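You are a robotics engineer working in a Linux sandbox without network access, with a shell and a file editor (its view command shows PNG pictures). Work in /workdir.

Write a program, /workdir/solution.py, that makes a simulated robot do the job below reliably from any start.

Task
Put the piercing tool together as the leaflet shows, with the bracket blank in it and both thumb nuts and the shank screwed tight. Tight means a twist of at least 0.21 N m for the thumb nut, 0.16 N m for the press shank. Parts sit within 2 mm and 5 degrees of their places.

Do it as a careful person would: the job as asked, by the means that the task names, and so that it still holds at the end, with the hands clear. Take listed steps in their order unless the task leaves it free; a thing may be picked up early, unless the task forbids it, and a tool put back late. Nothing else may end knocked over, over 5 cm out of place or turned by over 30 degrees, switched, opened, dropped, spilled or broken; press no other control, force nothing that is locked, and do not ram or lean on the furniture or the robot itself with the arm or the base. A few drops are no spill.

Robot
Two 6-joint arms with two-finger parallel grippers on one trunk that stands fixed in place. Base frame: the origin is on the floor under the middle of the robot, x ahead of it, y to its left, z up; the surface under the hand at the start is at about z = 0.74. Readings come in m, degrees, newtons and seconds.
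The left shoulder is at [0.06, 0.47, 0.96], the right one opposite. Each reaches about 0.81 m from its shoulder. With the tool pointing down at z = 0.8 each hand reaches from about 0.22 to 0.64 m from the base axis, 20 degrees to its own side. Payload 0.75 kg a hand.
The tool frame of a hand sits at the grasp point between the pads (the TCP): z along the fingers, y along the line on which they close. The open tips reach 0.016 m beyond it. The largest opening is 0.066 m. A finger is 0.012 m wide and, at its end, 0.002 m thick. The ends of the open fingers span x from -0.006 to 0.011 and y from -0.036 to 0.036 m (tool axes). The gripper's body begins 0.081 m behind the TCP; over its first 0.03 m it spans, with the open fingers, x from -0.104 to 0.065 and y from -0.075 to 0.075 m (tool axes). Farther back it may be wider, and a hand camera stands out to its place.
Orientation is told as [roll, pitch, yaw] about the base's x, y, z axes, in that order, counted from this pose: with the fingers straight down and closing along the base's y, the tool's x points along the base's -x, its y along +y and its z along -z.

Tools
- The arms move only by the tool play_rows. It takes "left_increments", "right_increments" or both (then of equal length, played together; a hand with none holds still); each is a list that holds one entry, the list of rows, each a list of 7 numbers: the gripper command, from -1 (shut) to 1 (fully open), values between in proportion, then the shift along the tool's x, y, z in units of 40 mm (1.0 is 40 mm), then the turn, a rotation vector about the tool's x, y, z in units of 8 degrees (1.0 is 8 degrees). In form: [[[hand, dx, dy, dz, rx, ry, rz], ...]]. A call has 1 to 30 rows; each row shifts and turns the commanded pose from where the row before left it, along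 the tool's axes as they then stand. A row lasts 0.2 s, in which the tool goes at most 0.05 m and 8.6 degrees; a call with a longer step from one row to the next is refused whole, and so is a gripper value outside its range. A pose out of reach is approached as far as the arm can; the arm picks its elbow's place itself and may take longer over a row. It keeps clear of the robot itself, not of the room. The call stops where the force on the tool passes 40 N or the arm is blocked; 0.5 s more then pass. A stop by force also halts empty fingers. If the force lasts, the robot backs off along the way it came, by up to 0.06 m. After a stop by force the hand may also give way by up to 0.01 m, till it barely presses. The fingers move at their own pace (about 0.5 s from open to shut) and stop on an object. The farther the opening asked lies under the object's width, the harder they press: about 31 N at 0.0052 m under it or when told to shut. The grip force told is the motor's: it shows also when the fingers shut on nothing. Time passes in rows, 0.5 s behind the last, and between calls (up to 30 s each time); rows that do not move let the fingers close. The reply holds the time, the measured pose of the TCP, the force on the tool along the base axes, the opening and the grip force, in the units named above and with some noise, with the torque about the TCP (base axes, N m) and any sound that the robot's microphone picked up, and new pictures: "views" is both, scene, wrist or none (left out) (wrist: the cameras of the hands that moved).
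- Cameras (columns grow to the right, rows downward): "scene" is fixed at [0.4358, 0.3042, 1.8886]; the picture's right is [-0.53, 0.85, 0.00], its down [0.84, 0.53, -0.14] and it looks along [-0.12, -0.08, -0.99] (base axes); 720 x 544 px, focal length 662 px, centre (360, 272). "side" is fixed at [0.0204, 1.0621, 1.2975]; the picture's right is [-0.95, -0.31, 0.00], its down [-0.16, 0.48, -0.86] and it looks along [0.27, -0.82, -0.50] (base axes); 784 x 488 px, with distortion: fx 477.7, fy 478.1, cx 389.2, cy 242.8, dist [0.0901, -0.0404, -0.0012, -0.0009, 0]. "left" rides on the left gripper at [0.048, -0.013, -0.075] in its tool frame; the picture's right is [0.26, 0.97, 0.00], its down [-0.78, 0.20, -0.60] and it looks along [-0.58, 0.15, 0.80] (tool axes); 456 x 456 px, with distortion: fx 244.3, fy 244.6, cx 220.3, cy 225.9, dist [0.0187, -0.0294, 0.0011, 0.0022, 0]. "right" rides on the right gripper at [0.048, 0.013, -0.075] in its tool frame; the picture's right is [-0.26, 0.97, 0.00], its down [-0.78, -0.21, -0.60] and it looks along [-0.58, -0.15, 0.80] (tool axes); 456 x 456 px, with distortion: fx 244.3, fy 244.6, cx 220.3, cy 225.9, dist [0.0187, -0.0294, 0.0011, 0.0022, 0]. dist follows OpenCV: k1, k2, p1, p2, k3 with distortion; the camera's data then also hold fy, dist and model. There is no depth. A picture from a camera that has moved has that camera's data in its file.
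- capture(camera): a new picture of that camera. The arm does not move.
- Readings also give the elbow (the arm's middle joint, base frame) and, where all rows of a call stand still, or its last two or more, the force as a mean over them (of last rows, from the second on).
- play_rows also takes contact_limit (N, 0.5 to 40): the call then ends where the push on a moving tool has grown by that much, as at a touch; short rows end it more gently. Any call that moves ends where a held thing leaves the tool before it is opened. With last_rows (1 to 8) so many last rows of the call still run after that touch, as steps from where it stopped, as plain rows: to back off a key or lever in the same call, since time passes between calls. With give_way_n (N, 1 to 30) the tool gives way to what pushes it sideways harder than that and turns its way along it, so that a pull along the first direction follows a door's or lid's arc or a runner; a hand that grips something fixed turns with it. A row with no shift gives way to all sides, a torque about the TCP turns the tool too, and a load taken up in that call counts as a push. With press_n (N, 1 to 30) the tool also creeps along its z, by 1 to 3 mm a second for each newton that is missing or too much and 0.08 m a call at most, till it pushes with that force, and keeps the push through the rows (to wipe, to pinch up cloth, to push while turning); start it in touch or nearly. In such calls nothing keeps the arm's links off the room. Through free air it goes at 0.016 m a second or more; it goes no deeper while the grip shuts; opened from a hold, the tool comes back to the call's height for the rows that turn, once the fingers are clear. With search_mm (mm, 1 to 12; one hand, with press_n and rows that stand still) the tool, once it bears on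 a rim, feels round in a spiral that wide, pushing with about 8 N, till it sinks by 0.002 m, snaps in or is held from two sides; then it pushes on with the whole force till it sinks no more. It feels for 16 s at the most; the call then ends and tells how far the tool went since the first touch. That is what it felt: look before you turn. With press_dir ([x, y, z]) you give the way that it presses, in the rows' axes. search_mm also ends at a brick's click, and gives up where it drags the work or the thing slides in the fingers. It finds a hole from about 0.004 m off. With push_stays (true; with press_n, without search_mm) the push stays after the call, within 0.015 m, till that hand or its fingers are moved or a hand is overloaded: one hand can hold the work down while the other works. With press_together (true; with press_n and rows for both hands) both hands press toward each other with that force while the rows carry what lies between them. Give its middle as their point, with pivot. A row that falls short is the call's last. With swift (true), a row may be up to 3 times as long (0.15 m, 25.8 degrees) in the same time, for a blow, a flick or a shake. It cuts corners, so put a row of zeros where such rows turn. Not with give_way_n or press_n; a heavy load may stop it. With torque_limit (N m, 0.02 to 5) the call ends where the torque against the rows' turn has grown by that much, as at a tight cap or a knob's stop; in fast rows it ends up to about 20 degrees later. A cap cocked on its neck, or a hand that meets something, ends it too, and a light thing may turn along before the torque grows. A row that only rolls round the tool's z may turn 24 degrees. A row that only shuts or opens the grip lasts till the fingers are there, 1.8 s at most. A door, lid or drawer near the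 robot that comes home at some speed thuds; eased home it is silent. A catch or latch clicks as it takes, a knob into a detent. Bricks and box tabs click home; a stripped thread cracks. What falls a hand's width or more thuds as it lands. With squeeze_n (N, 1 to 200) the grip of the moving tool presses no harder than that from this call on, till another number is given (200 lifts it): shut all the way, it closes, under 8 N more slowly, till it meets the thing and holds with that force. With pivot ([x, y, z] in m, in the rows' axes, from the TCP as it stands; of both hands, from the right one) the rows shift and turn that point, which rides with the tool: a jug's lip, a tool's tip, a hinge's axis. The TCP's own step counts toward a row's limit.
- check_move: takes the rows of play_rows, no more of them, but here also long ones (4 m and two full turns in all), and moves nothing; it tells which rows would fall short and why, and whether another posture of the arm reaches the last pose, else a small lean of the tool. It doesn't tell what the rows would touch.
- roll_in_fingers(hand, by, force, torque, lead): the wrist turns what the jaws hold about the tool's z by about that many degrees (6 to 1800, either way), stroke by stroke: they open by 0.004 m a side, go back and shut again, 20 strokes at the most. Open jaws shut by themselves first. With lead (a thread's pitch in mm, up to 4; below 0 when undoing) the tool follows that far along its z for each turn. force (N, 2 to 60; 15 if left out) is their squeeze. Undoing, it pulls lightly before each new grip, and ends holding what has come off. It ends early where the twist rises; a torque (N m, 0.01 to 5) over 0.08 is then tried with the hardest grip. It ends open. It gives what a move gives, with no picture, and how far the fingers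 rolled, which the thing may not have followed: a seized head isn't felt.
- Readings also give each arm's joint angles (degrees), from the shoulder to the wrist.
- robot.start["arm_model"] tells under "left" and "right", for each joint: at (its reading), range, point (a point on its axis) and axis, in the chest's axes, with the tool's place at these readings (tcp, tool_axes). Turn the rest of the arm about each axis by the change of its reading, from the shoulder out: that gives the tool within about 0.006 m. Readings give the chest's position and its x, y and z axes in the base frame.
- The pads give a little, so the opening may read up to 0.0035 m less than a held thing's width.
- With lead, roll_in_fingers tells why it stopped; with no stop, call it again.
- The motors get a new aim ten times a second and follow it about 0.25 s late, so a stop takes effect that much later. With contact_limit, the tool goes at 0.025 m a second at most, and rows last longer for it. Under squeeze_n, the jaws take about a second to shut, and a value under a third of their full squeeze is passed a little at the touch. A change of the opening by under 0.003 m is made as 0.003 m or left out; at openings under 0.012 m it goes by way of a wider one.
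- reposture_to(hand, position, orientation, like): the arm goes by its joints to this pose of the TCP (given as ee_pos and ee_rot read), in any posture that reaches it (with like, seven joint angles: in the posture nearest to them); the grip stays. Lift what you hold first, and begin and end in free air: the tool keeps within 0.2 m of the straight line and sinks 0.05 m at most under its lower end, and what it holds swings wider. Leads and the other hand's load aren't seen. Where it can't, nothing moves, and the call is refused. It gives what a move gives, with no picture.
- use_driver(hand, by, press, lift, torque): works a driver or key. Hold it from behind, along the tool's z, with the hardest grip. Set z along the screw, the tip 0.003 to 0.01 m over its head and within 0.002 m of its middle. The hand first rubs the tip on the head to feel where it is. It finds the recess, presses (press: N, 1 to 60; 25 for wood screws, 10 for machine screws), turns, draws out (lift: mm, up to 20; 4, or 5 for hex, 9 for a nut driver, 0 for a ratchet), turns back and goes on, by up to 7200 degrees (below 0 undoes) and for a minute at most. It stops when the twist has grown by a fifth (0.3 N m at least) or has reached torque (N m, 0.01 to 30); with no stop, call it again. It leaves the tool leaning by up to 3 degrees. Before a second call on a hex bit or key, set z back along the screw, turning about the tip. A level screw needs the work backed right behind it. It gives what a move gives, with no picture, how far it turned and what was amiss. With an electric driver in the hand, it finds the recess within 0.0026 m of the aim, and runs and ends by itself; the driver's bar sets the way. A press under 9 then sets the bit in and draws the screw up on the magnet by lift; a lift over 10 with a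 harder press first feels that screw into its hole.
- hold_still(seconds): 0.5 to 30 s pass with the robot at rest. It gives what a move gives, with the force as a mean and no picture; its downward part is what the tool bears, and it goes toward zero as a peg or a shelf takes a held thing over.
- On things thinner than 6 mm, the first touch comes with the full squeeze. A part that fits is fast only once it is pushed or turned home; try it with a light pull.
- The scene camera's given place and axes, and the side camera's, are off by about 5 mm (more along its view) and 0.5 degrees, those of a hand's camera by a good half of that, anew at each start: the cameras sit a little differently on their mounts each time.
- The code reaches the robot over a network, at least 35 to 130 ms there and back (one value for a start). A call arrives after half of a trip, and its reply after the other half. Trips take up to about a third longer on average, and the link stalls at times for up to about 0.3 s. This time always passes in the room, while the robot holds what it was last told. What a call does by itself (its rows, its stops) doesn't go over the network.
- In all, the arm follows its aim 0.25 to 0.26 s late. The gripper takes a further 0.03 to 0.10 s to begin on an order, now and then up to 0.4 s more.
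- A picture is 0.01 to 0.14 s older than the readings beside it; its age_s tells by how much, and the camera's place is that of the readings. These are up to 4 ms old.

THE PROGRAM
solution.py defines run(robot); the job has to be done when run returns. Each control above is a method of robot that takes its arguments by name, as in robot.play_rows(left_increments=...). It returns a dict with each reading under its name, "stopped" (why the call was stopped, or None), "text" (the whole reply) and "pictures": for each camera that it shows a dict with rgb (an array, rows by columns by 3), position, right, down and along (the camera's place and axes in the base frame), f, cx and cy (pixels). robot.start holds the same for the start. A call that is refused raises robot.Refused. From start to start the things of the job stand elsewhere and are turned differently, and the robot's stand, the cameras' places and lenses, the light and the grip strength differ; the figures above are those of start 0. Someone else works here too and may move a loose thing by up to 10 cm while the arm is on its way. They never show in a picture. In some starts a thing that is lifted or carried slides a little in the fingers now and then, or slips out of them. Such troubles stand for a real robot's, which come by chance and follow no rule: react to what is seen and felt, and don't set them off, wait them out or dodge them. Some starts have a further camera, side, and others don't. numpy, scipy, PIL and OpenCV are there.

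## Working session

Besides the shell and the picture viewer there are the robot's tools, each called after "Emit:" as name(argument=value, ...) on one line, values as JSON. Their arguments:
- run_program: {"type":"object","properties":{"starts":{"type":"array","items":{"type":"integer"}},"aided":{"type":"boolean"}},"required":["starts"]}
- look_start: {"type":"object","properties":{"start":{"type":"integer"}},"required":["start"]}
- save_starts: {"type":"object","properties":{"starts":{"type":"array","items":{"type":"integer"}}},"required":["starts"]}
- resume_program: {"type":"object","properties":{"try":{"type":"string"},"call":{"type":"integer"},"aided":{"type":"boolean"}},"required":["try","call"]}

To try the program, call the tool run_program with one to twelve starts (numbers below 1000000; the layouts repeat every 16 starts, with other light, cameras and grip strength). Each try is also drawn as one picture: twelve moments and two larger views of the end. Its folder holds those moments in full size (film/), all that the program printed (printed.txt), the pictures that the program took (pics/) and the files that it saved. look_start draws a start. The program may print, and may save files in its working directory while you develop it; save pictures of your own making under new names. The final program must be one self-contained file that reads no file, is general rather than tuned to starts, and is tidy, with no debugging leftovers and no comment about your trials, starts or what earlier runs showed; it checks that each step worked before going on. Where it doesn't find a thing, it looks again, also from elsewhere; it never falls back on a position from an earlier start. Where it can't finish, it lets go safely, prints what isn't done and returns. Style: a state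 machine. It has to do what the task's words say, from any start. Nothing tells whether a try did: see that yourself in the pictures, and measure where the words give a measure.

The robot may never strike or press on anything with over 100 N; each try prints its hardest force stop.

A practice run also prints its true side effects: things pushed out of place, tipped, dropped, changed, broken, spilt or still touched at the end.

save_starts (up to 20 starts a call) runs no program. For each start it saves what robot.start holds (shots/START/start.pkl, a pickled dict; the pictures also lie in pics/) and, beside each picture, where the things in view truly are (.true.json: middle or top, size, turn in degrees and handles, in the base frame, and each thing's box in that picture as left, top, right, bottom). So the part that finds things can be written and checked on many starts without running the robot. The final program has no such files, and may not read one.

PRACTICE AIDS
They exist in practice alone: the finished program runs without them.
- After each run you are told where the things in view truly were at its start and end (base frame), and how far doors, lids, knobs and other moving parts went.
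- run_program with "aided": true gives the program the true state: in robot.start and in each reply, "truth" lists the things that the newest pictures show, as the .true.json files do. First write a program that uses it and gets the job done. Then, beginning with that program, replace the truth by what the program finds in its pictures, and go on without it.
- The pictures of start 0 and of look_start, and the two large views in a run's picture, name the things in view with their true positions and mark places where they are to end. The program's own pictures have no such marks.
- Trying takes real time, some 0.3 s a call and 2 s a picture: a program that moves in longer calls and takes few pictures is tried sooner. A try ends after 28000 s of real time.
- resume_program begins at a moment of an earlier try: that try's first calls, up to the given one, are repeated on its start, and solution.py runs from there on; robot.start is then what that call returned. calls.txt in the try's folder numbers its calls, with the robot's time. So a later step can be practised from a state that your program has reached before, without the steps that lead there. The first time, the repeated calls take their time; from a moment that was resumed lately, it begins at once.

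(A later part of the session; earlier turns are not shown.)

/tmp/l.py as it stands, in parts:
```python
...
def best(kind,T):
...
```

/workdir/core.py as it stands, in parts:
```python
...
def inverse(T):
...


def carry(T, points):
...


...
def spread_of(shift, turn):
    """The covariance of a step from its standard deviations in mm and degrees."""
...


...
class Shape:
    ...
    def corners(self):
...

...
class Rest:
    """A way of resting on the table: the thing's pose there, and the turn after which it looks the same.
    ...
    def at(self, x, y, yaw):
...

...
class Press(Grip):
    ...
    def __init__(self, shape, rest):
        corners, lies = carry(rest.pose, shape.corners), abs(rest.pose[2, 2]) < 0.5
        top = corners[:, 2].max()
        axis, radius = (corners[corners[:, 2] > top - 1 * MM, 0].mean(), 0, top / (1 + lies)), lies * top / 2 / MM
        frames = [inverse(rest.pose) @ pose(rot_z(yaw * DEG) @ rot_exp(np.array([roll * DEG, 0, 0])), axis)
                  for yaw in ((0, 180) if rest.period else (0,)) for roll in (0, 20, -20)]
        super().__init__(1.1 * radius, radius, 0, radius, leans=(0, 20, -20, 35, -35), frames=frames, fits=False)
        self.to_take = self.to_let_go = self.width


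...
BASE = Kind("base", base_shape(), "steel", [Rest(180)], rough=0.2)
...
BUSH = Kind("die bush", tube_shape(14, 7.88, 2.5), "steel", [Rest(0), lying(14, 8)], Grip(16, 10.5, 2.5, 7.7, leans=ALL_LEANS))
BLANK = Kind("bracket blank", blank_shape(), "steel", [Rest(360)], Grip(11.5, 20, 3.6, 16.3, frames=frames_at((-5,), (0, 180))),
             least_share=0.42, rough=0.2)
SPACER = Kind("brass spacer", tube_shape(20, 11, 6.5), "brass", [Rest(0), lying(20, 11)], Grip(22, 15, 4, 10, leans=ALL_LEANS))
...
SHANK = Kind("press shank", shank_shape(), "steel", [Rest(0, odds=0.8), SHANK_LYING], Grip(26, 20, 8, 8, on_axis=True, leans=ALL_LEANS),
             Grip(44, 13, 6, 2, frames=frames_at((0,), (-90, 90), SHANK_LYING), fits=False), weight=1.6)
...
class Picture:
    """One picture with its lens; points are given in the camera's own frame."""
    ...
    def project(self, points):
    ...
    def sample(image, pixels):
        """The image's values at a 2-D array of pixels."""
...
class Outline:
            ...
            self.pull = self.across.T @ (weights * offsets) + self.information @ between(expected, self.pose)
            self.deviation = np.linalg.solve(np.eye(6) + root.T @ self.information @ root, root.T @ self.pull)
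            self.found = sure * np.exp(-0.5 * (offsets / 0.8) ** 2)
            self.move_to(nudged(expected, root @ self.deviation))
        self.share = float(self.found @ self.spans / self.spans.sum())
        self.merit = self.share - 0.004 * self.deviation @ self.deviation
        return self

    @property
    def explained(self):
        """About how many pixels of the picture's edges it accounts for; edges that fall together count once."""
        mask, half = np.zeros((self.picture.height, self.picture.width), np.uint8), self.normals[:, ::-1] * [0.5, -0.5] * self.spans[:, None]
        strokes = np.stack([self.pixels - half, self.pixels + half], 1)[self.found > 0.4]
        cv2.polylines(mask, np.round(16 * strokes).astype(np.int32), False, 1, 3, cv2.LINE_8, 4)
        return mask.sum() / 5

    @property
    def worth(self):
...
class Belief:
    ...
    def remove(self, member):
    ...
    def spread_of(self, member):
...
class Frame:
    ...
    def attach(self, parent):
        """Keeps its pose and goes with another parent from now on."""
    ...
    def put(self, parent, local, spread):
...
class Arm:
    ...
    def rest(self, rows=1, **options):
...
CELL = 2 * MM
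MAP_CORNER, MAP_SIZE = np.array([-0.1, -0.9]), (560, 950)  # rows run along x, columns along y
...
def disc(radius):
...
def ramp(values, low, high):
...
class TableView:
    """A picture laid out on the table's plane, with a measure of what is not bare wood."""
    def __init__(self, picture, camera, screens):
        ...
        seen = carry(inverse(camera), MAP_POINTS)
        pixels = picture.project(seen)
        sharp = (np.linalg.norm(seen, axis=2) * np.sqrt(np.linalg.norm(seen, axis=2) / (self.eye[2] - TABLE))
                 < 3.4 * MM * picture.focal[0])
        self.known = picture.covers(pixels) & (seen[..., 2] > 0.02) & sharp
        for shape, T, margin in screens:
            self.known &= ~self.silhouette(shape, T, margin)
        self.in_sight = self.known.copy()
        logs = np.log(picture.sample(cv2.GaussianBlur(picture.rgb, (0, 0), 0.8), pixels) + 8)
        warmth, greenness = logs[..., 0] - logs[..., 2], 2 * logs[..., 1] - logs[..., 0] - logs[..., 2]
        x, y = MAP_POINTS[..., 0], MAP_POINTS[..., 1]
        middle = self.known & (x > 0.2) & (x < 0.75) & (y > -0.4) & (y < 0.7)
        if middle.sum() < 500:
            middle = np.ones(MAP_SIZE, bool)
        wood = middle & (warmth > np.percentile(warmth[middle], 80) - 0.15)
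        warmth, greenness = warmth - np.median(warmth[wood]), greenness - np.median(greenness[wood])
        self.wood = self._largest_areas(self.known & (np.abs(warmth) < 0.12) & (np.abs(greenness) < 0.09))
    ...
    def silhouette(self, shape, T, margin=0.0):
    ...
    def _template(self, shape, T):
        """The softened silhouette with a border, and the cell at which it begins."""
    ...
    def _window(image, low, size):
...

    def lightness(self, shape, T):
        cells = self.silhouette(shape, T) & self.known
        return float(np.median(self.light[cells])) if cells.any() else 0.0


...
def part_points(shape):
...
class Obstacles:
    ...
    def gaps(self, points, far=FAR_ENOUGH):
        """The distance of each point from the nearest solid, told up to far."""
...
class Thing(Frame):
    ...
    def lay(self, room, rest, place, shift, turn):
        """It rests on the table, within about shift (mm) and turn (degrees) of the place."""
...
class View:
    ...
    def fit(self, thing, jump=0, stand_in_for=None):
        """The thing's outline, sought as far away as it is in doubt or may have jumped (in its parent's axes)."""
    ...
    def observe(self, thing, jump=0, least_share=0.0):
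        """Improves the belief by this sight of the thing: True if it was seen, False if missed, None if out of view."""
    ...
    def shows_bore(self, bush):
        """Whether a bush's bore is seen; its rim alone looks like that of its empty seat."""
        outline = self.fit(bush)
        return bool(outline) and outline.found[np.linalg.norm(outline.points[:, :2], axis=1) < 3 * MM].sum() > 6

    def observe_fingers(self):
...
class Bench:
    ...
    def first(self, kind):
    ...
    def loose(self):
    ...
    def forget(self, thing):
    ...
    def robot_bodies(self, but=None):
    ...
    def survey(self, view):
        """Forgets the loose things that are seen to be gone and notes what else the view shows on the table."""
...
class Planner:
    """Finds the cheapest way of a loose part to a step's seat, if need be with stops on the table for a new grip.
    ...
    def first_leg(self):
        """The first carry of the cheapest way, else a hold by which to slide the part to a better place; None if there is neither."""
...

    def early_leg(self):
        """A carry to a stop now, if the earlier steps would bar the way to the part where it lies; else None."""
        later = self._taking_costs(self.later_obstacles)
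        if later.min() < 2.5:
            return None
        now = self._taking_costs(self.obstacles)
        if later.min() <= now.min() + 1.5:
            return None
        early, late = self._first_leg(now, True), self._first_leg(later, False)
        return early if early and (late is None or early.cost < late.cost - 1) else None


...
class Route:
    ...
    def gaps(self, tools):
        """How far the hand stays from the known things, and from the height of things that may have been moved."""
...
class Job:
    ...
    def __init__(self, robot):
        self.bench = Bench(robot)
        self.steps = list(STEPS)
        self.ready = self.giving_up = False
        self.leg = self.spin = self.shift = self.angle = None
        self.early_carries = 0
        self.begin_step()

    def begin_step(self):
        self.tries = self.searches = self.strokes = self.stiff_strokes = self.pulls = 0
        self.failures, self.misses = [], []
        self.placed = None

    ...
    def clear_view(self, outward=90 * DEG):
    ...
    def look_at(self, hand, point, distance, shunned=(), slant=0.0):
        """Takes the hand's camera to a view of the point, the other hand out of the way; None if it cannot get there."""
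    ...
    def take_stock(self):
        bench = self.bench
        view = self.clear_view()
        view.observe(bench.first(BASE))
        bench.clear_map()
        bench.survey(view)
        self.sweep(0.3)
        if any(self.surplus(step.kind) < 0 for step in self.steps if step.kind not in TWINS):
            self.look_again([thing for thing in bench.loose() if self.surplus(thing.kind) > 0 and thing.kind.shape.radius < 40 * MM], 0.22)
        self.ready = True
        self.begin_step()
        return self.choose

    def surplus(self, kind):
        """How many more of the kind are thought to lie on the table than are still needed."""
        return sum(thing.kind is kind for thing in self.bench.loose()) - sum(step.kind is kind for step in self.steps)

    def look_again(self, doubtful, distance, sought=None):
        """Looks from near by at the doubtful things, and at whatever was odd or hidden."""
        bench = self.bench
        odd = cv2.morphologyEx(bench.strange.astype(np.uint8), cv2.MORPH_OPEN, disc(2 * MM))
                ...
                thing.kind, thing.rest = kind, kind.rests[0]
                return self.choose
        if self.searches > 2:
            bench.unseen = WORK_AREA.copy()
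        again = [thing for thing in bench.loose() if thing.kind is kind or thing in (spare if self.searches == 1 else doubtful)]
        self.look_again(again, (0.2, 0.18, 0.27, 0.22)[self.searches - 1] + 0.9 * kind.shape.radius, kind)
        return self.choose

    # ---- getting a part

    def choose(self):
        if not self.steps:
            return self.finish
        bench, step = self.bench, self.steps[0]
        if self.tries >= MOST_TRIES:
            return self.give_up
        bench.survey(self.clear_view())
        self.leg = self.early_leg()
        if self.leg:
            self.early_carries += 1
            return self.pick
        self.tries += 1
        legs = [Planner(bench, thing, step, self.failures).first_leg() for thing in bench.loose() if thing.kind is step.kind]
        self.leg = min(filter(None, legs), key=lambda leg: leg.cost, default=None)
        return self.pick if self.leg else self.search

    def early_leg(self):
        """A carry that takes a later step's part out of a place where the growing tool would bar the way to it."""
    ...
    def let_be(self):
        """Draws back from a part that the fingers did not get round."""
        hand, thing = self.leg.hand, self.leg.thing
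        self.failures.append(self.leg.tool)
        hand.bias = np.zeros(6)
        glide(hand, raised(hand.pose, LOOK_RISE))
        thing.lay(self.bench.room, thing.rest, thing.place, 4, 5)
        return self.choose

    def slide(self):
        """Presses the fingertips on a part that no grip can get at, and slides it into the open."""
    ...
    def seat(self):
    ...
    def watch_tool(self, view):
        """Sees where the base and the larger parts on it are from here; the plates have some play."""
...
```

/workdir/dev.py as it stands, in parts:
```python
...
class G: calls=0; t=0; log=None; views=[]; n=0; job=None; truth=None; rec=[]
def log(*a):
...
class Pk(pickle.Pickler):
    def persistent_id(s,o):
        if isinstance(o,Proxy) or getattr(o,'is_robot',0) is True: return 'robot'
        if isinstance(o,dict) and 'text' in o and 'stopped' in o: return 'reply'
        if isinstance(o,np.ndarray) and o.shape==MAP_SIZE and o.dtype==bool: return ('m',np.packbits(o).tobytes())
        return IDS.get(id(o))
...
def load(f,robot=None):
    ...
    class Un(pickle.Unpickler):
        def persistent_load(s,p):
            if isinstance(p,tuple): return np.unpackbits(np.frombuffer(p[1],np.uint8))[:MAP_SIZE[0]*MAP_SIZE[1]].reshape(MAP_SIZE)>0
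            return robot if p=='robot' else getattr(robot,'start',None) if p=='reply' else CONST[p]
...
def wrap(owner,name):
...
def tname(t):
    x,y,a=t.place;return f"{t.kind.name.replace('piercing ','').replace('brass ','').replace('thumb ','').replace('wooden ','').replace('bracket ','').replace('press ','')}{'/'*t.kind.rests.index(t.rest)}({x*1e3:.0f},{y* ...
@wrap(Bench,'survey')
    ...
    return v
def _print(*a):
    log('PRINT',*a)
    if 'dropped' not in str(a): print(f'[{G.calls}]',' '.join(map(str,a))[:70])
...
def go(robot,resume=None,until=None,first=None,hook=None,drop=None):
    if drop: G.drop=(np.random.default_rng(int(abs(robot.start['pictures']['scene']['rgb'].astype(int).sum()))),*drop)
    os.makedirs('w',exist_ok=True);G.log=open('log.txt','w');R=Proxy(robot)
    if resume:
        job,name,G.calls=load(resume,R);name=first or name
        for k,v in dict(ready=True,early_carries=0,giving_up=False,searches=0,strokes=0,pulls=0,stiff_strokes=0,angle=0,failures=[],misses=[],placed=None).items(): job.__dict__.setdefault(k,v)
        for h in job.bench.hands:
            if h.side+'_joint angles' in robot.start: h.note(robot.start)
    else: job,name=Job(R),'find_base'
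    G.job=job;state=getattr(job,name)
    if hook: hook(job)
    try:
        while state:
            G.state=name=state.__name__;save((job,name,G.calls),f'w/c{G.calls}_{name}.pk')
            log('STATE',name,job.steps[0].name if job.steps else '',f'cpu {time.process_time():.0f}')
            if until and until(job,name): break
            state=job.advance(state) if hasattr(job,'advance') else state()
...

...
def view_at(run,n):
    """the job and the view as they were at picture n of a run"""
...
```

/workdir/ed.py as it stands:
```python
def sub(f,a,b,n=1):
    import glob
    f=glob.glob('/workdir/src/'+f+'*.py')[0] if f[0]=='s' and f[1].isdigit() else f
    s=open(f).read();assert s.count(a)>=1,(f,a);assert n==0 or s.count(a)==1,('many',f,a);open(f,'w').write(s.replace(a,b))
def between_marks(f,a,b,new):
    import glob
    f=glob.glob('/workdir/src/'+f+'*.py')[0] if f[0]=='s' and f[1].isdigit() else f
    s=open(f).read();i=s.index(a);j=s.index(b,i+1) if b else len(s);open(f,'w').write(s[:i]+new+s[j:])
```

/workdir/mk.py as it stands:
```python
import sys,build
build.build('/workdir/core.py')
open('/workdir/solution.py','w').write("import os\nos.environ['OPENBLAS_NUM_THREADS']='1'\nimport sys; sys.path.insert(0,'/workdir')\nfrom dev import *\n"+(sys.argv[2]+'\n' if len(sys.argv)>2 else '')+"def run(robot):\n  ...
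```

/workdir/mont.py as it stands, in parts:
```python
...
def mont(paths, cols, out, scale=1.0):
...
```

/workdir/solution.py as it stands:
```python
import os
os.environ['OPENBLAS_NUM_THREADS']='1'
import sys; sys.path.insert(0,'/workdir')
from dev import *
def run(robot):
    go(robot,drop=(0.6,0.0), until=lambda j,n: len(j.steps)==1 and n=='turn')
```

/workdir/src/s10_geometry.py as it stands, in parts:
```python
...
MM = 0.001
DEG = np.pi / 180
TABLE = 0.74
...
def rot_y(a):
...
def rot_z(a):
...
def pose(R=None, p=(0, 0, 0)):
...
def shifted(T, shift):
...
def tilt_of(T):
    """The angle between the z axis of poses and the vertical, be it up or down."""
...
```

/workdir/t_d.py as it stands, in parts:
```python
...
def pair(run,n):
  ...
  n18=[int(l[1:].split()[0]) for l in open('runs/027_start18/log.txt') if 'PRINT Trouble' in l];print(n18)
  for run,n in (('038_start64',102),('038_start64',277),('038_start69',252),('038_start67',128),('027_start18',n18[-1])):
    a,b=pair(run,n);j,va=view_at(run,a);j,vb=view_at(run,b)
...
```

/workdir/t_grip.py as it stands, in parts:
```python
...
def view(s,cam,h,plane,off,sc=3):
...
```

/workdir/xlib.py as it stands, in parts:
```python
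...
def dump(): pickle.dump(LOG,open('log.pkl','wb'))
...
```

View /workdir/v/a.png

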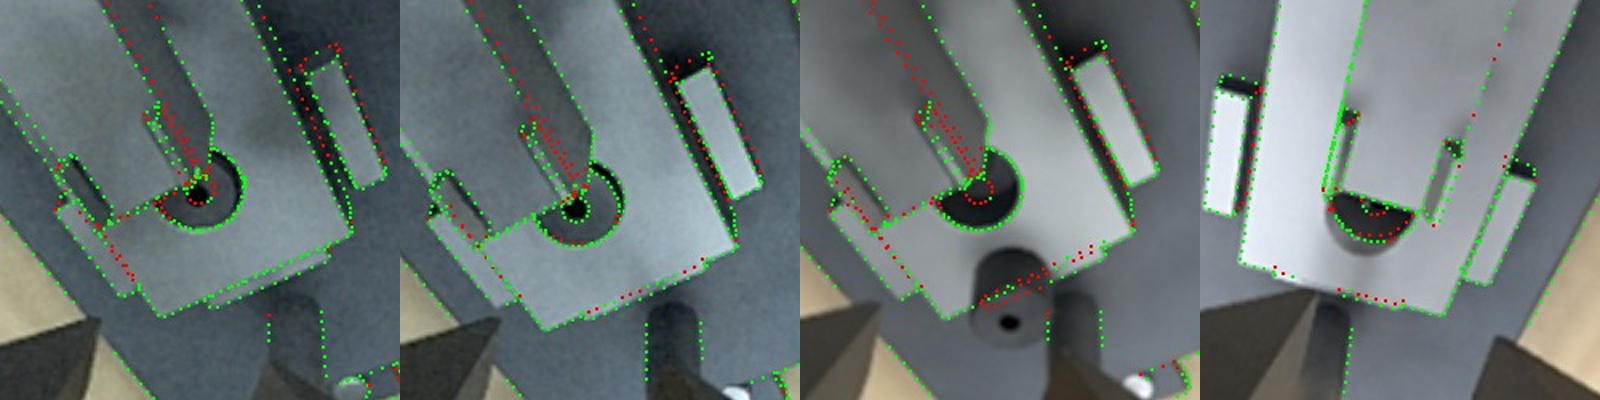

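```bash
cd /workdir && cat > t_x.py <<'EOF'
from dev import *
import dev
dev.log=lambda *a:None
from mont import mont
I=[]
for run,n,off in (('038_start65',219,0),('038_start65',122,0),('038_start64',110,1),('038_start64',197,0),('038_start69',142,0),('038_start69',237,0),('038_start71',163,0),('038_start71',255,0),('038_start73',125,0),('038_start73',252,0)):
    j,v=view_at(run,n);j.watch_tool(v);t=j.placed
    p=carry(t.pose,np.array([[np.sign(j.steps[0].seat[0,3])*0.02*off,0,.014+.012*off]]));c=v.picture.project(carry(inverse(v.camera.pose),p))[0].astype(int)
    a=v.picture.rgb[c[1]-22:c[1]+22,c[0]-22:c[0]+22,::-1];a=255*(a/a.max())**.7
    a=cv2.resize(a.astype(np.uint8),None,fx=7,fy=7,interpolation=cv2.INTER_CUBIC);cv2.putText(a,f'{run[-2:]} {n}',(5,20),0,.7,(0,255,255),2);I.append(a)
mont(I,5,'v/a.png',1)
EOF
python t_x.py; grep -h "LANDED die bush\|DROP die bush" runs/038_start{69,71,73}/log.txt | cut -c1-120; ls runs/038_start65 | head -20
```

```text
[93 212s] DROP die bush row 11/30 [-89.6 -10.6 159.6]
[100 222s] LANDED die bush [ -44.  -180.     6.7] t0 [-131.9  -54.9    7.8] t90
[124 260s] DROP die bush row 4/16 [-127.6  104.7   72.6]
[132 272s] LANDED die bush [-321.  -203.2    6.8] t0 [-151.3  106.4    7. ] t0
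[180 345s] DROP die bush row 5/21 [-285.5 -115.5  101.5]
[187 354s] LANDED die bush [-307.8  -87.9    7.9] t90 [43.4 -3.9 25. ] t0
[146 321s] DROP die bush row 23/30 [ 23.  -27.8 140.4]
[153 332s] LANDED die bush [-66.5 -63.1   8. ] t90 [40.5 -4.  24.9] t0
calls.txt
film
film.png
log.txt
pics
printed.txt
rec.pkl
solution.py
w
```

View /workdir/v/a.png

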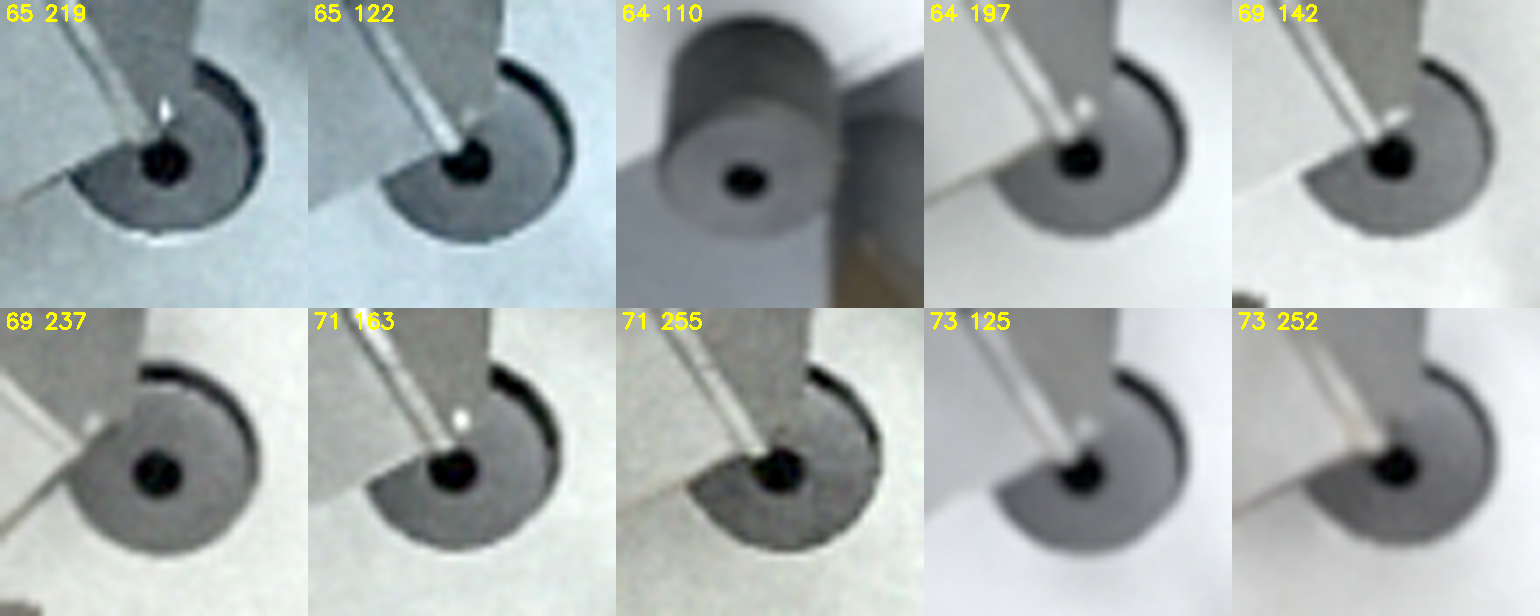

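```bash
cd /workdir && cat build.py | head -40 && cat src/s10_geometry.py | grep -n "^def \|^[A-Z].* = " && cat > src/s62_fallen.py <<'EOF'
# ------------------------------------------------------------------ finding a part that has fallen

def attitudes(kind):
    """Orientations all round, less those that the kind's symmetry makes alike or in which it cannot be used."""
    ends_alike = kind.rests[-1].period == np.pi
    for tilt in np.arange(0, 61 if not kind.round else 91 if ends_alike else 181, 15) * DEG:
        for heading in np.linspace(0, 2 * np.pi, int(23.5 * np.sin(tilt)) + 1, endpoint=False):
            for yaw in [heading] if kind.round else np.arange(0, kind.period - DEG, 15 * DEG):
                yield rot_z(heading) @ rot_y(tilt) @ rot_z(yaw - heading)


def come_to_rest(shape, R, eye, spot, obstacles):
    """The pose that a shape so turned reaches when its middle sinks along the line of sight to a spot on the table."""
    heights, leeway = np.arange(0, 180 * MM, 2 * MM), 4 * MM
    middles = spot + (eye - spot) * heights[:, None] / (eye[2] - TABLE)
    points = middles[:, None] + (part_points(shape) - shape.middle) @ R.T
    sunk = np.minimum(obstacles.gaps(points, 0.0), points[..., 2] - TABLE).min(1) < -leeway
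    middle = middles[min(np.nonzero(sunk)[0].max(initial=-2) + 3, len(heights) - 1)]
    return pose(R, middle - R @ shape.middle)


def fallen_poses(bench, kind, view, earlier):
    """Poses at which a part would explain a change of the view from above since an earlier picture, the likeliest first."""
    table, before = (TableView(picture, view.camera.pose, bench.robot_bodies()) for picture in (view.picture, earlier))
    change = table.logs - before.logs
    change = ramp(np.abs(change - np.median(change[table.known], 0)).max(2), 0.12, 0.3) * table.colours[kind.colour] * table.known
    for thing in bench.loose():
        change *= ~table.silhouette(thing.kind.shape, thing.pose, 4 * MM)
    patches = cv2.morphologyEx((change > 0.4).astype(np.uint8), cv2.MORPH_CLOSE, disc(4 * MM))
    _, _, stats, middles = cv2.connectedComponentsWithStats(patches)
    size = table.silhouette(kind.shape, kind.rests[-1].at(0.4, 0, 0)).sum()
    obstacles, rivals = bench.obstacles(), []
    for area, middle in zip(stats[1:, cv2.CC_STAT_AREA], middles[1:]):
        if 0.25 * size < area < 4 * size:
            spot = np.append(MAP_CORNER + CELL * middle[::-1], TABLE)
            rivals += [table.likeness(change, kind.shape, come_to_rest(kind.shape, R, table.eye, spot, obstacles)) for R in attitudes(kind)]
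    rivals.sort(key=lambda rival: -rival[0])
    return [T for likeness, T in rivals[:80] if likeness > 0.55]
EOF
cat > e2.py <<'EOF'
from ed import *
sub('s60','.sum() > 6\n','.sum() > 7\n')
sub('s50','''        logs = np.log(picture.sample(''','''        logs = self.logs = np.log(picture.sample(''')
sub('s50','''    def lightness(self, shape, T):''','''    def likeness(self, image, shape, T):
        """How well the silhouette matches the image, from 0 to 1, and the pose near T at which it does so best."""
        template, low = self._template(shape, T)
        slack = 1 + int(0.15 * shape.radius / CELL)
        window = self._window(image, low - slack, np.array(template.shape) + 2 * slack)
        match = cv2.matchTemplate(window, template, cv2.TM_CCORR) / np.sqrt((template ** 2).sum() * (window ** 2).sum() + 1e-6)
        step = np.array(np.unravel_index(match.argmax(), match.shape)) - slack
        return match.max(), shifted(T, np.append(step * CELL, 0))

    def lightness(self, shape, T):''')
EOF
python e2.py && python build.py && cat > t_f.py <<'EOF'
from t_d import *
import dev,sys
dev.log=lambda *a:None
CASES=[('038_start64',102,BUSH),('038_start64',277,SPACER),('038_start69',252,BLANK),('038_start67',128,BUSH),('027_start18',2184,SHANK)]
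if __name__=='__main__':
  for run,n,kind in CASES:
    a,b=pair(run,n);j,va=view_at(run,a);j,vb=view_at(run,b);j.bench.survey(vb);t0=time.time()
    P=fallen_poses(j.bench,kind,vb,va.picture);B=inverse(j.bench.first(BASE).pose)
    print(run,kind.name,len(P),f'{time.time()-t0:.1f}s',*[f"{carry(B@T,kind.shape.middle)*1e3}t{tilt_of(T)/DEG:.0f}" for T in P[:4]])
    print('   ',[l.strip()[:110] for l in open(f'runs/{run}/log.txt') if 'LANDED' in l and int(l[1:].split()[0])>=n][:1])
EOF
python t_f.py
```

```text
import glob,sys
def build(out,pat='/workdir/src/s*.py',extra=''):
    s=''.join(open(f).read() for f in sorted(glob.glob(pat)))
    open(out,'w').write(s.rstrip()+'\n'+extra)
if __name__=='__main__': build('/workdir/core.py')
9:MM = 0.001
10:DEG = np.pi / 180
11:TABLE = 0.74
12:UP = np.array([0.0, 0.0, 1.0])
13:TOOL_DOWN = np.diag([-1.0, 1.0, -1.0])
18:def rot_x(a):
23:def rot_y(a):
28:def rot_z(a):
33:def rot_exp(v):
37:def rot_log(R):
45:def pose(R=None, p=(0, 0, 0)):
53:def inverse(T):
57:def carry(T, points):
61:def nudged(T, step):
66:def shifted(T, shift):
72:def raised(T, height):
76:def between(A, B):
81:def lever(arm):
88:def axes_change(R):
92:def spread_of(shift, turn):
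97:def carried_spread(matrix, spread):
101:def tilt_of(T):
106:def length(v):
110:def wrapped(a, period=2 * np.pi):
038_start64 die bush 80 0.7s [61.9 -5.1 39.9]t15 [61.6 -5.7 41.9]t30 [61.9 -5.1 39.9]t75 [61.6 -5.7 41.9]t45
    ['[113 256s] LANDED die bush [66.6 -5.8 36.9] t180 [-161.5   -7.     6.9] t0']
038_start64 brass spacer 80 0.7s [17.4 42.7 27.8]t0 [17.  41.5 31.8]t30 [17.  41.5 31.8]t30 [17.  41.5 31.8]t15
    ['[303 580s] LANDED brass spacer [-105.6 -180.5    9.8] t0 [22.2 39.9 27.8] t0']
038_start69 bracket blank 80 11.7s [-86.1   9.6 137.8]t60 [-87.1   9.3 145.8]t60 [-86.7  24.2  69.8]t60 [-98.5  14.1  71.8]t60
    ['[259 479s] LANDED bracket blank [-113.9    3.    20.8] t12']
038_start67 die bush 80 0.7s [43.1  2.3 40. ]t15 [42.6  2.6 42. ]t75 [42.6  2.6 42. ]t75 [43.1  2.3 40. ]t75
    ['[143 342s] LANDED die bush [41.   1.7 32. ] t47 [-161.1 -109.8    6.8] t0']
027_start18 press shank 0 0.3s
    []
```

```bash
cd /workdir && cat > t_x.py <<'EOF'
from t_f import *
I=[]
for run,n,kind in CASES:
    a,b=pair(run,n);j,va=view_at(run,a);j,vb=view_at(run,b);bench=j.bench;bench.survey(vb)
    table, before = (TableView(picture, vb.camera.pose, bench.robot_bodies()) for picture in (vb.picture, va.picture))
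    change = table.logs - before.logs
    c0 = ramp(np.abs(change - np.median(change[table.known], 0)).max(2), 0.12, 0.3);c1=c0* table.colours[kind.colour] * table.known
    for thing in bench.loose(): c1 *= ~table.silhouette(thing.kind.shape, thing.pose, 4 * MM)
    c=((bench.first(BASE).middle[:2]-MAP_CORNER)/CELL).astype(int);s=np.s_[c[0]-55:c[0]+55,c[1]-95:c[1]+95]
    print(run,a,b)
    I+=[(np.exp(table.logs[s])-8).clip(0,255)[...,::-1].astype(np.uint8)]+[np.dstack([x[s]*255]*3).astype(np.uint8) for x in(c0,c1)]
mont(I,3,'v/a.png',2)
EOF
python t_x.py; grep -n "PRINT Trouble" runs/027_start18/log.txt | cut -c1-100
```

```text
038_start64 88 113
038_start64 261 303
038_start69 239 259
038_start67 114 143
027_start18 2102 2196
631:[476 689s] PRINT Trouble: the left arm fell short
3322:[2184 3126s] PRINT Trouble: the fingers miss the press shank
```

View /workdir/v/a.png

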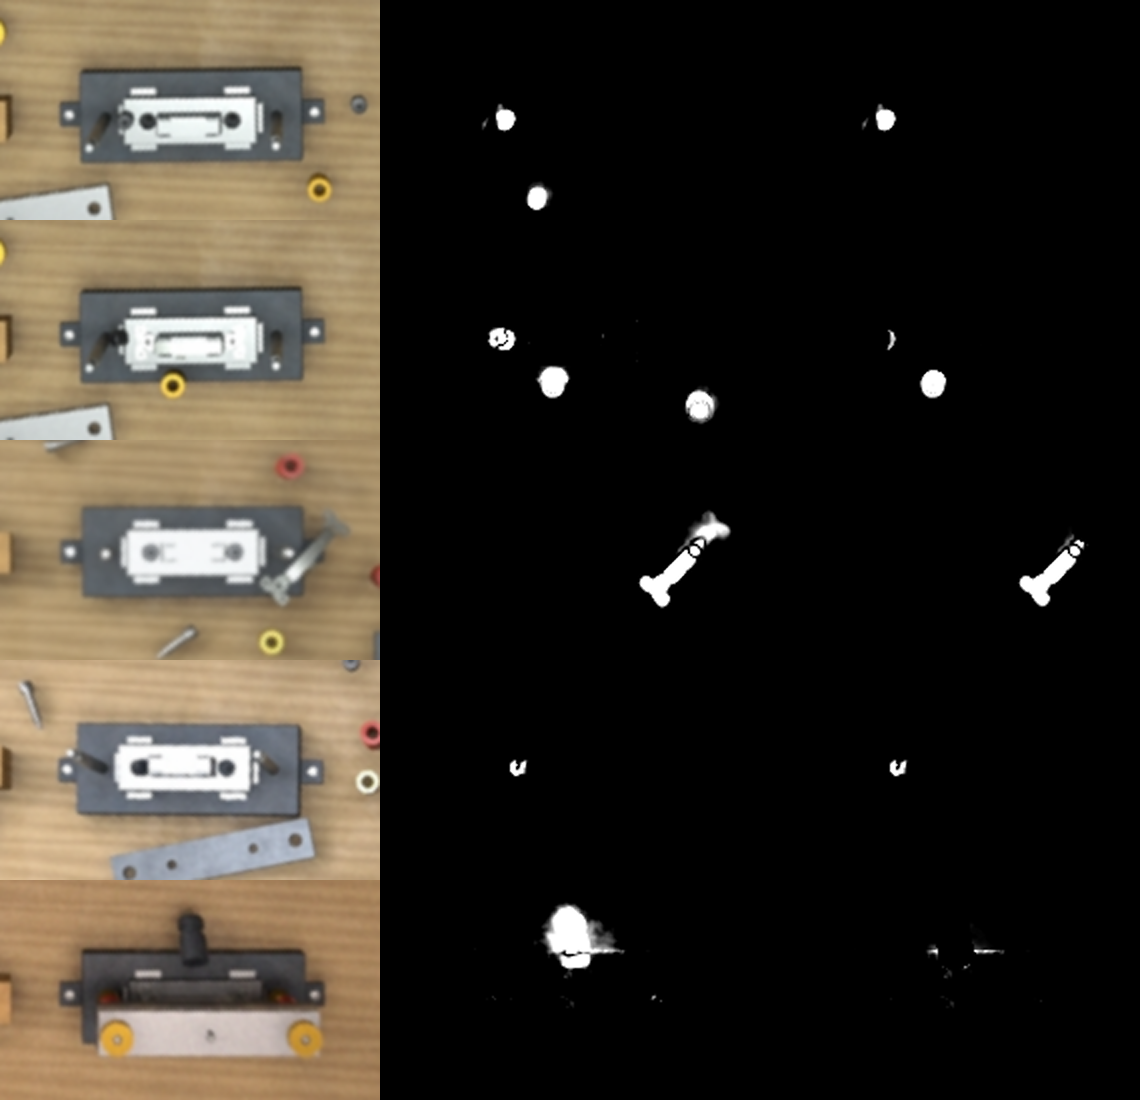

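```bash
cd /workdir && cat > src/s62_fallen.py <<'EOF'
# ------------------------------------------------------------------ finding a part that has fallen on or against something

def attitudes(kind):
    """Orientations all round, less those that the kind's symmetry makes alike or in which it cannot be used."""
    ends_alike = kind.rests[-1].period == np.pi
    for tilt in np.arange(0, 46 if not kind.round else 91 if ends_alike else 181, 15) * DEG:
        for heading in np.linspace(0, 2 * np.pi, int(23.5 * np.sin(tilt)) + 1, endpoint=False):
            for yaw in [heading] if kind.round else np.arange(0, kind.period - DEG, kind.period / 24):
                yield rot_z(heading) @ rot_y(tilt) @ rot_z(yaw - heading)


def come_to_rest(shape, R, eye, spot, obstacles):
    """The pose that a shape so turned reaches as it sinks along the line of sight to a spot; nothing as thin as a post holds it up."""
    middles = spot + (eye - spot) * np.arange(-8, 180, 2)[:, None] * MM / (eye[2] - TABLE)
    points = middles[:, None] + (part_points(shape)[::2] - shape.middle) @ R.T
    sunk = np.minimum(obstacles.gaps(points, 0.0), points[..., 2] - TABLE).min(1) < -6.5 * MM
    return pose(R, middles[np.nonzero(sunk[:-4])[0].max() + 4] - R @ shape.middle)


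def fallen_poses(bench, view, kind, earlier):
    """Poses at which a part would best explain a change beside a known thing since an earlier picture from above."""
    table, before = (TableView(picture, view.camera.pose, bench.robot_bodies()) for picture in (view.picture, earlier))
    change = table.logs - before.logs
    change = ramp(np.abs(change - np.median(change[table.known], 0)).max(2), 0.12, 0.3) * table.colours[kind.colour] * table.known
    beside = np.zeros(MAP_SIZE, bool)
    for thing in list(bench.things):
        cells = table.silhouette(thing.kind.shape, thing.pose)
        if thing in bench.loose() and not thing.examined and change[cells].sum() > 0.5 * cells.sum():
            bench.forget(thing)
            continue
        beside |= table.silhouette(thing.kind.shape, thing.pose, 8 * MM)
        if thing.kind is kind:
            change *= ~table.silhouette(kind.shape, thing.pose, 4 * MM)
    _, labels, stats, middles = cv2.connectedComponentsWithStats(cv2.morphologyEx((change > 0.4).astype(np.uint8), cv2.MORPH_CLOSE, disc(4 * MM)))
    size = table.silhouette(kind.shape, kind.rests[-1].at(0.4, 0, 0)).sum()
    obstacles, patches = bench.obstacles(), []
    for label in np.unique(labels[beside & (labels > 0)]):
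        if 0.25 * size < stats[label, cv2.CC_STAT_AREA] < 4 * size:
            spot = np.append(MAP_CORNER + CELL * middles[label, ::-1], TABLE)
            rivals = [table.likeness(change, kind.shape, come_to_rest(kind.shape, R, table.eye, spot, obstacles)) for R in attitudes(kind)]
            patches.append(sorted(rivals, key=lambda rival: -rival[0])[:100])
    return [T for likeness, T in max(patches, key=lambda rivals: rivals[0][0], default=[]) if likeness > 0.55]


def fit_fallen(bench, view, kind, poses):
    """A new thing, near that one of the poses which the view bears out best; None if it bears out none."""
    thing, rivals = Thing(bench.room, kind, kind.rests[0], (0, 0, 0), 0, 0), []
    for T in poses:
        thing.perch(bench, T, 2.5, 4)
        outline = view.fit(thing)
        if outline and outline.share > kind.least_share:
            rivals.append((outline.worth, view.camera.pose @ outline.pose))
    if not rivals:
        return bench.belief.remove(thing)
    thing.perch(bench, max(rivals, key=lambda rival: rival[0])[1], 2, 4)
    bench.things.append(thing)
    view.observe(thing)
    return thing
EOF
cat > e2.py <<'EOF'
from ed import *
sub('s60','''    @property
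    def place(self):''','''    def perch(self, bench, T, shift, turn):
        """It rests in none of its usual ways, at about the pose T."""
        base = bench.first(BASE)
        self.put(base, inverse(base.pose) @ T, spread_of(np.array([shift, shift, 1.6 * shift]), turn))
        self.attach(bench.room)
        spot = pose(rot_z(np.arctan2(T[1, 2], T[0, 2]) if self.kind.round else np.arctan2(T[1, 0], T[0, 0])), (*self.middle[:2], TABLE))
        T = inverse(spot) @ T
        self.rest, self.examined = Rest(0 if self.kind.round and tilt_of(T) < 10 * DEG else 360, T[:3, :3], T[:3, 3] / MM), True

    @property
    def perched(self):
        return self.rest not in self.kind.rests

    @property
    def place(self):''')
sub('s80','''        self.leg = self.spin = self.shift = self.angle = None
''','''        self.leg = self.spin = self.shift = self.angle = self.earlier = self.guesses = None
''')
sub('s80','''self.tries = self.searches = self.strokes''','''self.tries = self.searches = self.vain_looks = self.strokes''')
sub('s80','''    # ---- getting a part
''','''    def find_fallen(self):
        """Fits the lost part to a near view of where it may have fallen, and has that borne out from another side."""
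        bench, kind = self.bench, self.earlier[0]
        middle, poses, thing = carry(self.guesses[0], kind.shape.middle), [], None
        hands = bench.hands if (middle[1] > 0) == (self.vain_looks % 2 == 0) else bench.hands[::-1]
        self.vain_looks += 1
        for hand in [hands[0]] * 4 + [hands[1]] * 3:
            view = len(poses) < 4 and self.look_at(hand, middle, 0.15 + kind.shape.radius, poses, 20 * DEG)
            if view:
                poses.append(hand.pose)
                self.watch_tool(view)
                if thing and view.observe(thing, least_share=kind.least_share + 0.1):
                    thing.perch(bench, thing.pose, 1, 2)
                    self.vain_looks -= 1
                    return self.choose
                if thing:
                    bench.forget(thing)
                thing = fit_fallen(bench, view, kind, self.guesses)
        if thing:
            bench.forget(thing)
        return self.choose

    # ---- getting a part
''')
between_marks('s80','''        bench.survey(self.clear_view())
        self.leg = self.early_leg()''','''    def early_leg(self):''','''        view = self.clear_view()
        if self.earlier and self.vain_looks < 2 and not (self.leg and self.leg.thing in bench.things or any(thing.perched for thing in bench.loose())):
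            self.guesses = fallen_poses(bench, view, *self.earlier)
            if self.guesses:
                return self.find_fallen
        bench.survey(view)
        self.leg = self.early_leg()
        if self.leg:
            self.early_carries += 1
        else:
            self.tries += 1
            legs = [Planner(bench, thing, step, self.failures).first_leg() for thing in bench.loose() if thing.kind is step.kind]
            self.leg = min(filter(None, legs), key=lambda leg: (not leg.thing.perched, leg.cost), default=None)
        if self.leg and not (self.earlier and self.earlier[0] is self.leg.thing.kind):
            self.earlier = self.leg.thing.kind, view.picture
        return self.pick if self.leg else self.search

''')
sub('s80','''        thing.lay(self.bench.room, thing.rest, thing.place, 4, 5)
        return self.choose

    def slide''','''        if thing.perched:
            self.bench.forget(thing)
        else:
            thing.lay(self.bench.room, thing.rest, thing.place, 4, 5)
        return self.choose

    def slide''')
sub('s27','''        corners, lies = carry(rest.pose, shape.corners), abs(rest.pose[2, 2]) < 0.5
        top = corners[:, 2].max()
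        axis, radius = (corners[corners[:, 2] > top - 1 * MM, 0].mean(), 0, top / (1 + lies)), lies * top / 2 / MM
''','''        corners = carry(rest.pose, shape.corners)
        top, radius = corners[:, 2].max(), (abs(rest.pose[2, 2]) < 0.2) * np.ptp(corners[:, 2]) / 2 / MM
        axis = (*corners[corners[:, 2] > top - 1 * MM, :2].mean(0), top - radius * MM)
''')
# dev
sub('dev.py',"{'/'*t.kind.rests.index(t.rest)}","{'~%.0f z%.0f'%(tilt_of(t.pose)/DEG,(t.middle[2]-TABLE)*1e3) if t.perched else '/'*t.kind.rests.index(t.rest)}")
sub('dev.py',"placed=None).items()","placed=None,earlier=None,guesses=None,vain_looks=0).items()")
sub('dev.py',"        if isinstance(o,np.ndarray) and o.shape==MAP_SIZE","        if isinstance(o,Picture): return ('p',o.data,o.__dict__.setdefault('png',None) or o.__dict__.__setitem__('png',cv2.imencode('.png',o.rgb.astype(np.uint8))[1].tobytes()) or o.png) if G.state!='view' else None\n        if isinstance(o,np.ndarray) and o.shape==MAP_SIZE")
EOF
python e2.py; df -h /workdir | tail -1; du -sh runs; du -sh runs/038_start64/w; ls -la runs/038_start64/w | sed -n '5,8p'
```

```text
/dev/vda        252G  7.1G   75G   9% /
5.2G	runs
140M	runs/038_start64/w
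-rw-r--r-- 1 agent agent  77505 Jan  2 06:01 c1000_back_off.pk
-rw-r--r-- 1 agent agent  77416 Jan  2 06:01 c1001_line_up.pk
-rw-r--r-- 1 agent agent  77462 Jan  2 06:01 c1006_insert.pk
-rw-r--r-- 1 agent agent  77472 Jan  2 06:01 c1009_push_home.pk
```

```bash
cd /workdir && mkdir -p store && cat > e2.py <<'EOF'
from ed import *
import re
s=open('dev.py').read()
s=re.sub(r"        if isinstance\(o,Picture\): return .*\n","""        if isinstance(o,Picture):
            if not hasattr(o,'file'):
                o.file=f'/workdir/store/{int(o.rgb.astype(int).sum())}.pk';pickle.dump((o.data,cv2.imencode('.png',o.rgb.astype(np.uint8))[1]),open(o.file,'wb'))
            return ('p',o.file)
""",s)
s=s.replace("            if isinstance(p,tuple): return np","""            if isinstance(p,tuple) and p[0]=='p':
                d,png=pickle.load(open(p[1],'rb'));o=Picture(dict(d,rgb=cv2.imdecode(png,1)));o.file=p[1];return o
            if isinstance(p,tuple): return np""")
s=s.replace("def _print(*a):","""@wrap(core,'fallen_poses')
def _(f,b,v,k,e):
    t0=time.process_time();P=f(b,v,k,e);B=inverse(b.first(BASE).pose)
    log(f'   fallen{v.id} {k.name} {len(P)} {time.process_time()-t0:.1f}s',*[f"{carry(B@T,k.shape.middle)*1e3}t{tilt_of(T)/DEG:.0f}" for T in P[:3]]);return P
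@wrap(core,'fit_fallen')
def _(f,b,v,k,P):
    t0=time.process_time();t=f(b,v,k,P);B=inverse(b.first(BASE).pose)
    log(f'   fitfallen{v.id} {time.process_time()-t0:.1f}s',t and f"{carry(B,t.middle)*1e3}t{tilt_of(t.pose)/DEG:.0f}");return t
def _print(*a):""")
open('dev.py','w').write(s)
EOF
python e2.py && python build.py && cat > t_f.py <<'EOF'
from t_d import *
import dev,sys,core
CASES=[('038_start64',102,BUSH),('038_start64',277,SPACER),('038_start69',252,BLANK),('038_start67',128,BUSH),('027_start18',2184,SHANK)]
if __name__=='__main__':
  for run,n,kind in CASES:
    a,b=pair(run,n);j,va=view_at(run,a);j,vb=view_at(run,b)
    P=core.fallen_poses(j.bench,vb,kind,va.picture)
    print('   ',a,b,[os.path.basename(f) for f in glob.glob(f'runs/{run}/w/c*_choose.pk') if n<=int(os.path.basename(f)[1:].split('_')[0])<=b],[l.strip()[:110] for l in open(f'runs/{run}/log.txt') if 'LANDED' in l and int(l[1:].split()[0])>=n][:1])
EOF
python t_f.py
```

```text
   fallen0 die bush 100 0.7s [62.  -5.1 39.9]t15 [63.7 -1.8 27.9]t30 [62.3 -4.6 37.9]t75
    88 113 ['c110_choose.pk'] ['[113 256s] LANDED die bush [66.6 -5.8 36.9] t180 [-161.5   -7.     6.9] t0']
   fallen0 brass spacer 100 0.6s [17.4 42.7 27.8]t0 [18.6 46.6 15.8]t30 [18.6 46.6 15.8]t30
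    261 303 ['c300_choose.pk'] ['[303 580s] LANDED brass spacer [-105.6 -180.5    9.8] t0 [22.2 39.9 27.8] t0']
   fallen0 bracket blank 100 3.9s [-112.7    3.2   21.8]t15 [-112.4    5.1   23.8]t15 [-112.5    3.1   23.8]t15
    239 259 ['c257_choose.pk'] ['[259 479s] LANDED bracket blank [-113.9    3.    20.8] t12']
   fallen0 die bush 0 0.4s
    114 143 ['c140_choose.pk'] ['[143 342s] LANDED die bush [41.   1.7 32. ] t47 [-161.1 -109.8    6.8] t0']
   fallen0 press shank 100 0.7s [  4.7 -62.6  33.7]t75 [  3.4 -60.   25.7]t30 [  3.4 -60.   25.7]t45
    2102 2196 ['c2193_choose.pk'] []
```

```bash
cd /workdir && cat > rs.py <<'EOF'
# rs.py RUN CALL [earlier view id, kind name]: prepares a resume at the first checkpoint at or after CALL
import sys,glob,os,subprocess
run,call=sys.argv[1],int(sys.argv[2])
C=sorted((int(os.path.basename(f)[1:].split('_')[0]),os.path.getmtime(f),f) for f in glob.glob(f'/workdir/runs/{run}/w/c*.pk'))
n,_,f=next(c for c in C if c[0]>=call)
hook=''
if len(sys.argv)>4: hook=f"    job.earlier=({sys.argv[4]},view_at('{run}',{sys.argv[3]})[1].picture)\n"
until=os.environ.get('UNTIL',"len(j.steps)<N[0]")
subprocess.run(['python','mk.py',f"resume='{f}',hook=hook,until=lambda j,n:{until},"+os.environ.get('MORE',''),f"N=[0]\ndef hook(job):\n    N[0]=len(job.steps)\n"+hook])
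print(n,os.path.basename(f))
EOF
python rs.py 038_start69 257 239 BLANK
```

```text
257 c257_choose.pk
```

Emit:
resume_program(try="038_start69", call=257, aided=true)

```text
start 69: the program ran to its end; ended at 559 s after 42 calls; force stops 0; side effects: none; picture: runs/039_start69/film.png
truly, at the start (base frame, m): die plate middle [0.394, 0.415, 0.759], turned -179.0 degrees; bracket blank middle [0.449, 0.646, 0.75], turned -106.0 degrees; punch plate middle [0.587, 0.437, 0.745], turned -91.0 degrees; top plate middle [0.579, -0.225, 0.753], turned 102.0 degrees; die bush middle [0.306, 0.199, 0.747], turned 28.0 degrees; brass spacer middle [0.575, 0.232, 0.75], turned -73.0 degrees; die spring middle [0.402, 0.251, 0.759], turned 43.0 degrees; piercing punch middle [0.577, 0.139, 0.745], turned -141.0 degrees; die bush middle [0.457, 0.315, 0.747], turned -17.0 degrees; brass spacer middle [0.495, 0.411, 0.75], turned 127.0 degrees; die spring middle [0.511, 0.345, 0.759], turned -114.0 degrees; piercing punch middle [0.374, 0.032, 0.745], turned 17.0 degrees; thumb nut middle [0.378, -0.128, 0.747], turned 144.0 degrees; thumb nut middle [0.485, -0.255, 0.747], turned -152.0 degrees; press shank middle [0.408, -0.287, 0.753], turned 12.0 degrees
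truly, at the end (base frame, m): die plate middle [0.486, 0.154, 0.777], turned -90.0 degrees; bracket blank middle [0.486, 0.155, 0.782], turned -90.0 degrees; punch plate middle [0.587, 0.437, 0.745], turned -91.0 degrees; top plate middle [0.579, -0.225, 0.753], turned 102.0 degrees; die bush middle [0.486, 0.113, 0.765], turned -14.0 degrees; brass spacer middle [0.575, 0.232, 0.75], turned -73.0 degrees; die spring middle [0.402, 0.25, 0.759], turned 44.0 degrees; piercing punch middle [0.577, 0.139, 0.745], turned -141.0 degrees; die bush middle [0.486, 0.196, 0.765], turned 20.0 degrees; brass spacer middle [0.495, 0.411, 0.75], turned 127.0 degrees; die spring middle [0.511, 0.345, 0.759], turned -114.0 degrees; piercing punch middle [0.374, 0.032, 0.745], turned 17.0 degrees; thumb nut middle [0.378, -0.128, 0.747], turned 144.0 degrees; thumb nut middle [0.485, -0.255, 0.747], turned -152.0 degrees; press shank middle [0.408, -0.287, 0.753], turned 12.0 degrees; leaflet middle [0.714, 0.155, 0.883], turned -90.0 degrees
end choose brass spacer on the right calls 299 t 559 cpu 16
```

```bash
cd /workdir && grep -v "move\|see.* base\|see.* die plate" runs/039_start69/log.txt | cut -c1-150 | head -40; python rs.py 038_start64 300 261 SPACER
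```

```text
[257 0s] STATE choose bracket blank cpu 1
[260 480s]    fallen260 bracket blank 100 4.0s [-112.7    4.9   21.8]t15 [-112.5    4.9   23.8]t15 [-102.7   10.    51.8]t30
[260 480s] STATE find_fallen bracket blank cpu 5
[263 493s]    see263 bracket blank True 0.93 n537 d0.0 [-0. -0. -0.  0.  0.  0.]
[263 493s]    fitfallen263 6.4s [-113.6    4.2   21.3]t12
[266 509s]    see266 bracket blank True 0.84 n453 d2.1 [-0.7  0.   0.1 -0.3  0.1 -0. ]
[266 509s] STATE choose bracket blank cpu 12
[269 516s]    survey269 0.2s +  - 
[269 516s]    plan blank~12 z22(490,269,-44) left lean -3 cost 1.8 stop None
[269 516s] STATE pick bracket blank cpu 13
[270 518s]    grip l 66.0 -> 65.8 0.0 
[272 525s]    see272 bracket blank True 0.89 n754 d0.2 [ 0.3  0.1  0.2 -0.1 -0.3  0.1]
[272 525s]    see272 die spring True 0.88 n96 d1.9 [-0.6 -0.4  0.2 -0.3  0.2  0. ]
[273 526s]    grip l 20.5 -> 21.0 0.1 
[275 528s] STATE take bracket blank cpu 14
[278 531s]    see278 bracket blank True 0.87 n852 d0.5 [-0.2  0.2 -0.1  0.1 -0.   0. ]
[280 533s]    grip l 0.0 -> 10.3 31.6 
[280 533s] STATE lift bracket blank cpu 14
[282 536s]    see282 bracket blank True 0.85 n665 d0.5 [ 0.3 -0.2 -0.4  0.4  0.  -0.1]
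[282 536s]    truth tilt 13 mine 12.8 err [1.2 0.1 0.2]
[282 536s] STATE bring bracket blank cpu 14
[283 540s] STATE line_up bracket blank cpu 15
[284 540s]    see284 bracket blank True 0.87 n672 d0.2 [-0.1 -0.  -0.2  0.   0.5 -0.1]
[284 540s]    truth tilt 0 mine 0.4 err [1.9 0.3 1.3]
[286 542s]    see286 bracket blank True 0.88 n670 d0.1 [-0.1  0.  -0.2 -0.   0.1 -0.1]
[286 542s]    truth tilt 0 mine 0.5 err [1.8 0.2 0.4]
[288 544s] STATE insert bracket blank cpu 15
[292 549s]    see292 bracket blank True 0.82 n672 d0.3 [-0.1  0.1  0.  -0.1  0.  -0.1]
[292 549s]    truth tilt 1 mine 0.2 err [1.2 0.2 0.4]
[292 549s] STATE push_home bracket blank cpu 15
[294 551s] STATE release bracket blank cpu 15
[295 552s]    grip l 23.0 -> 23.3 0.0 
[297 554s] STATE check bracket blank cpu 15
[299 559s]    see299 bracket blank True 0.89 n674 d0.6 [ 0.4  0.7  0.2 -0.1  0.3 -0.2]
[299 559s] DONE bracket blank tries 3 misses 0 strokes 0 [ 0.4  0.7 -0. ] tilt 0.1
[299 559s] STATE choose brass spacer on the right cpu 16
300 c300_lose_placed.pk
```

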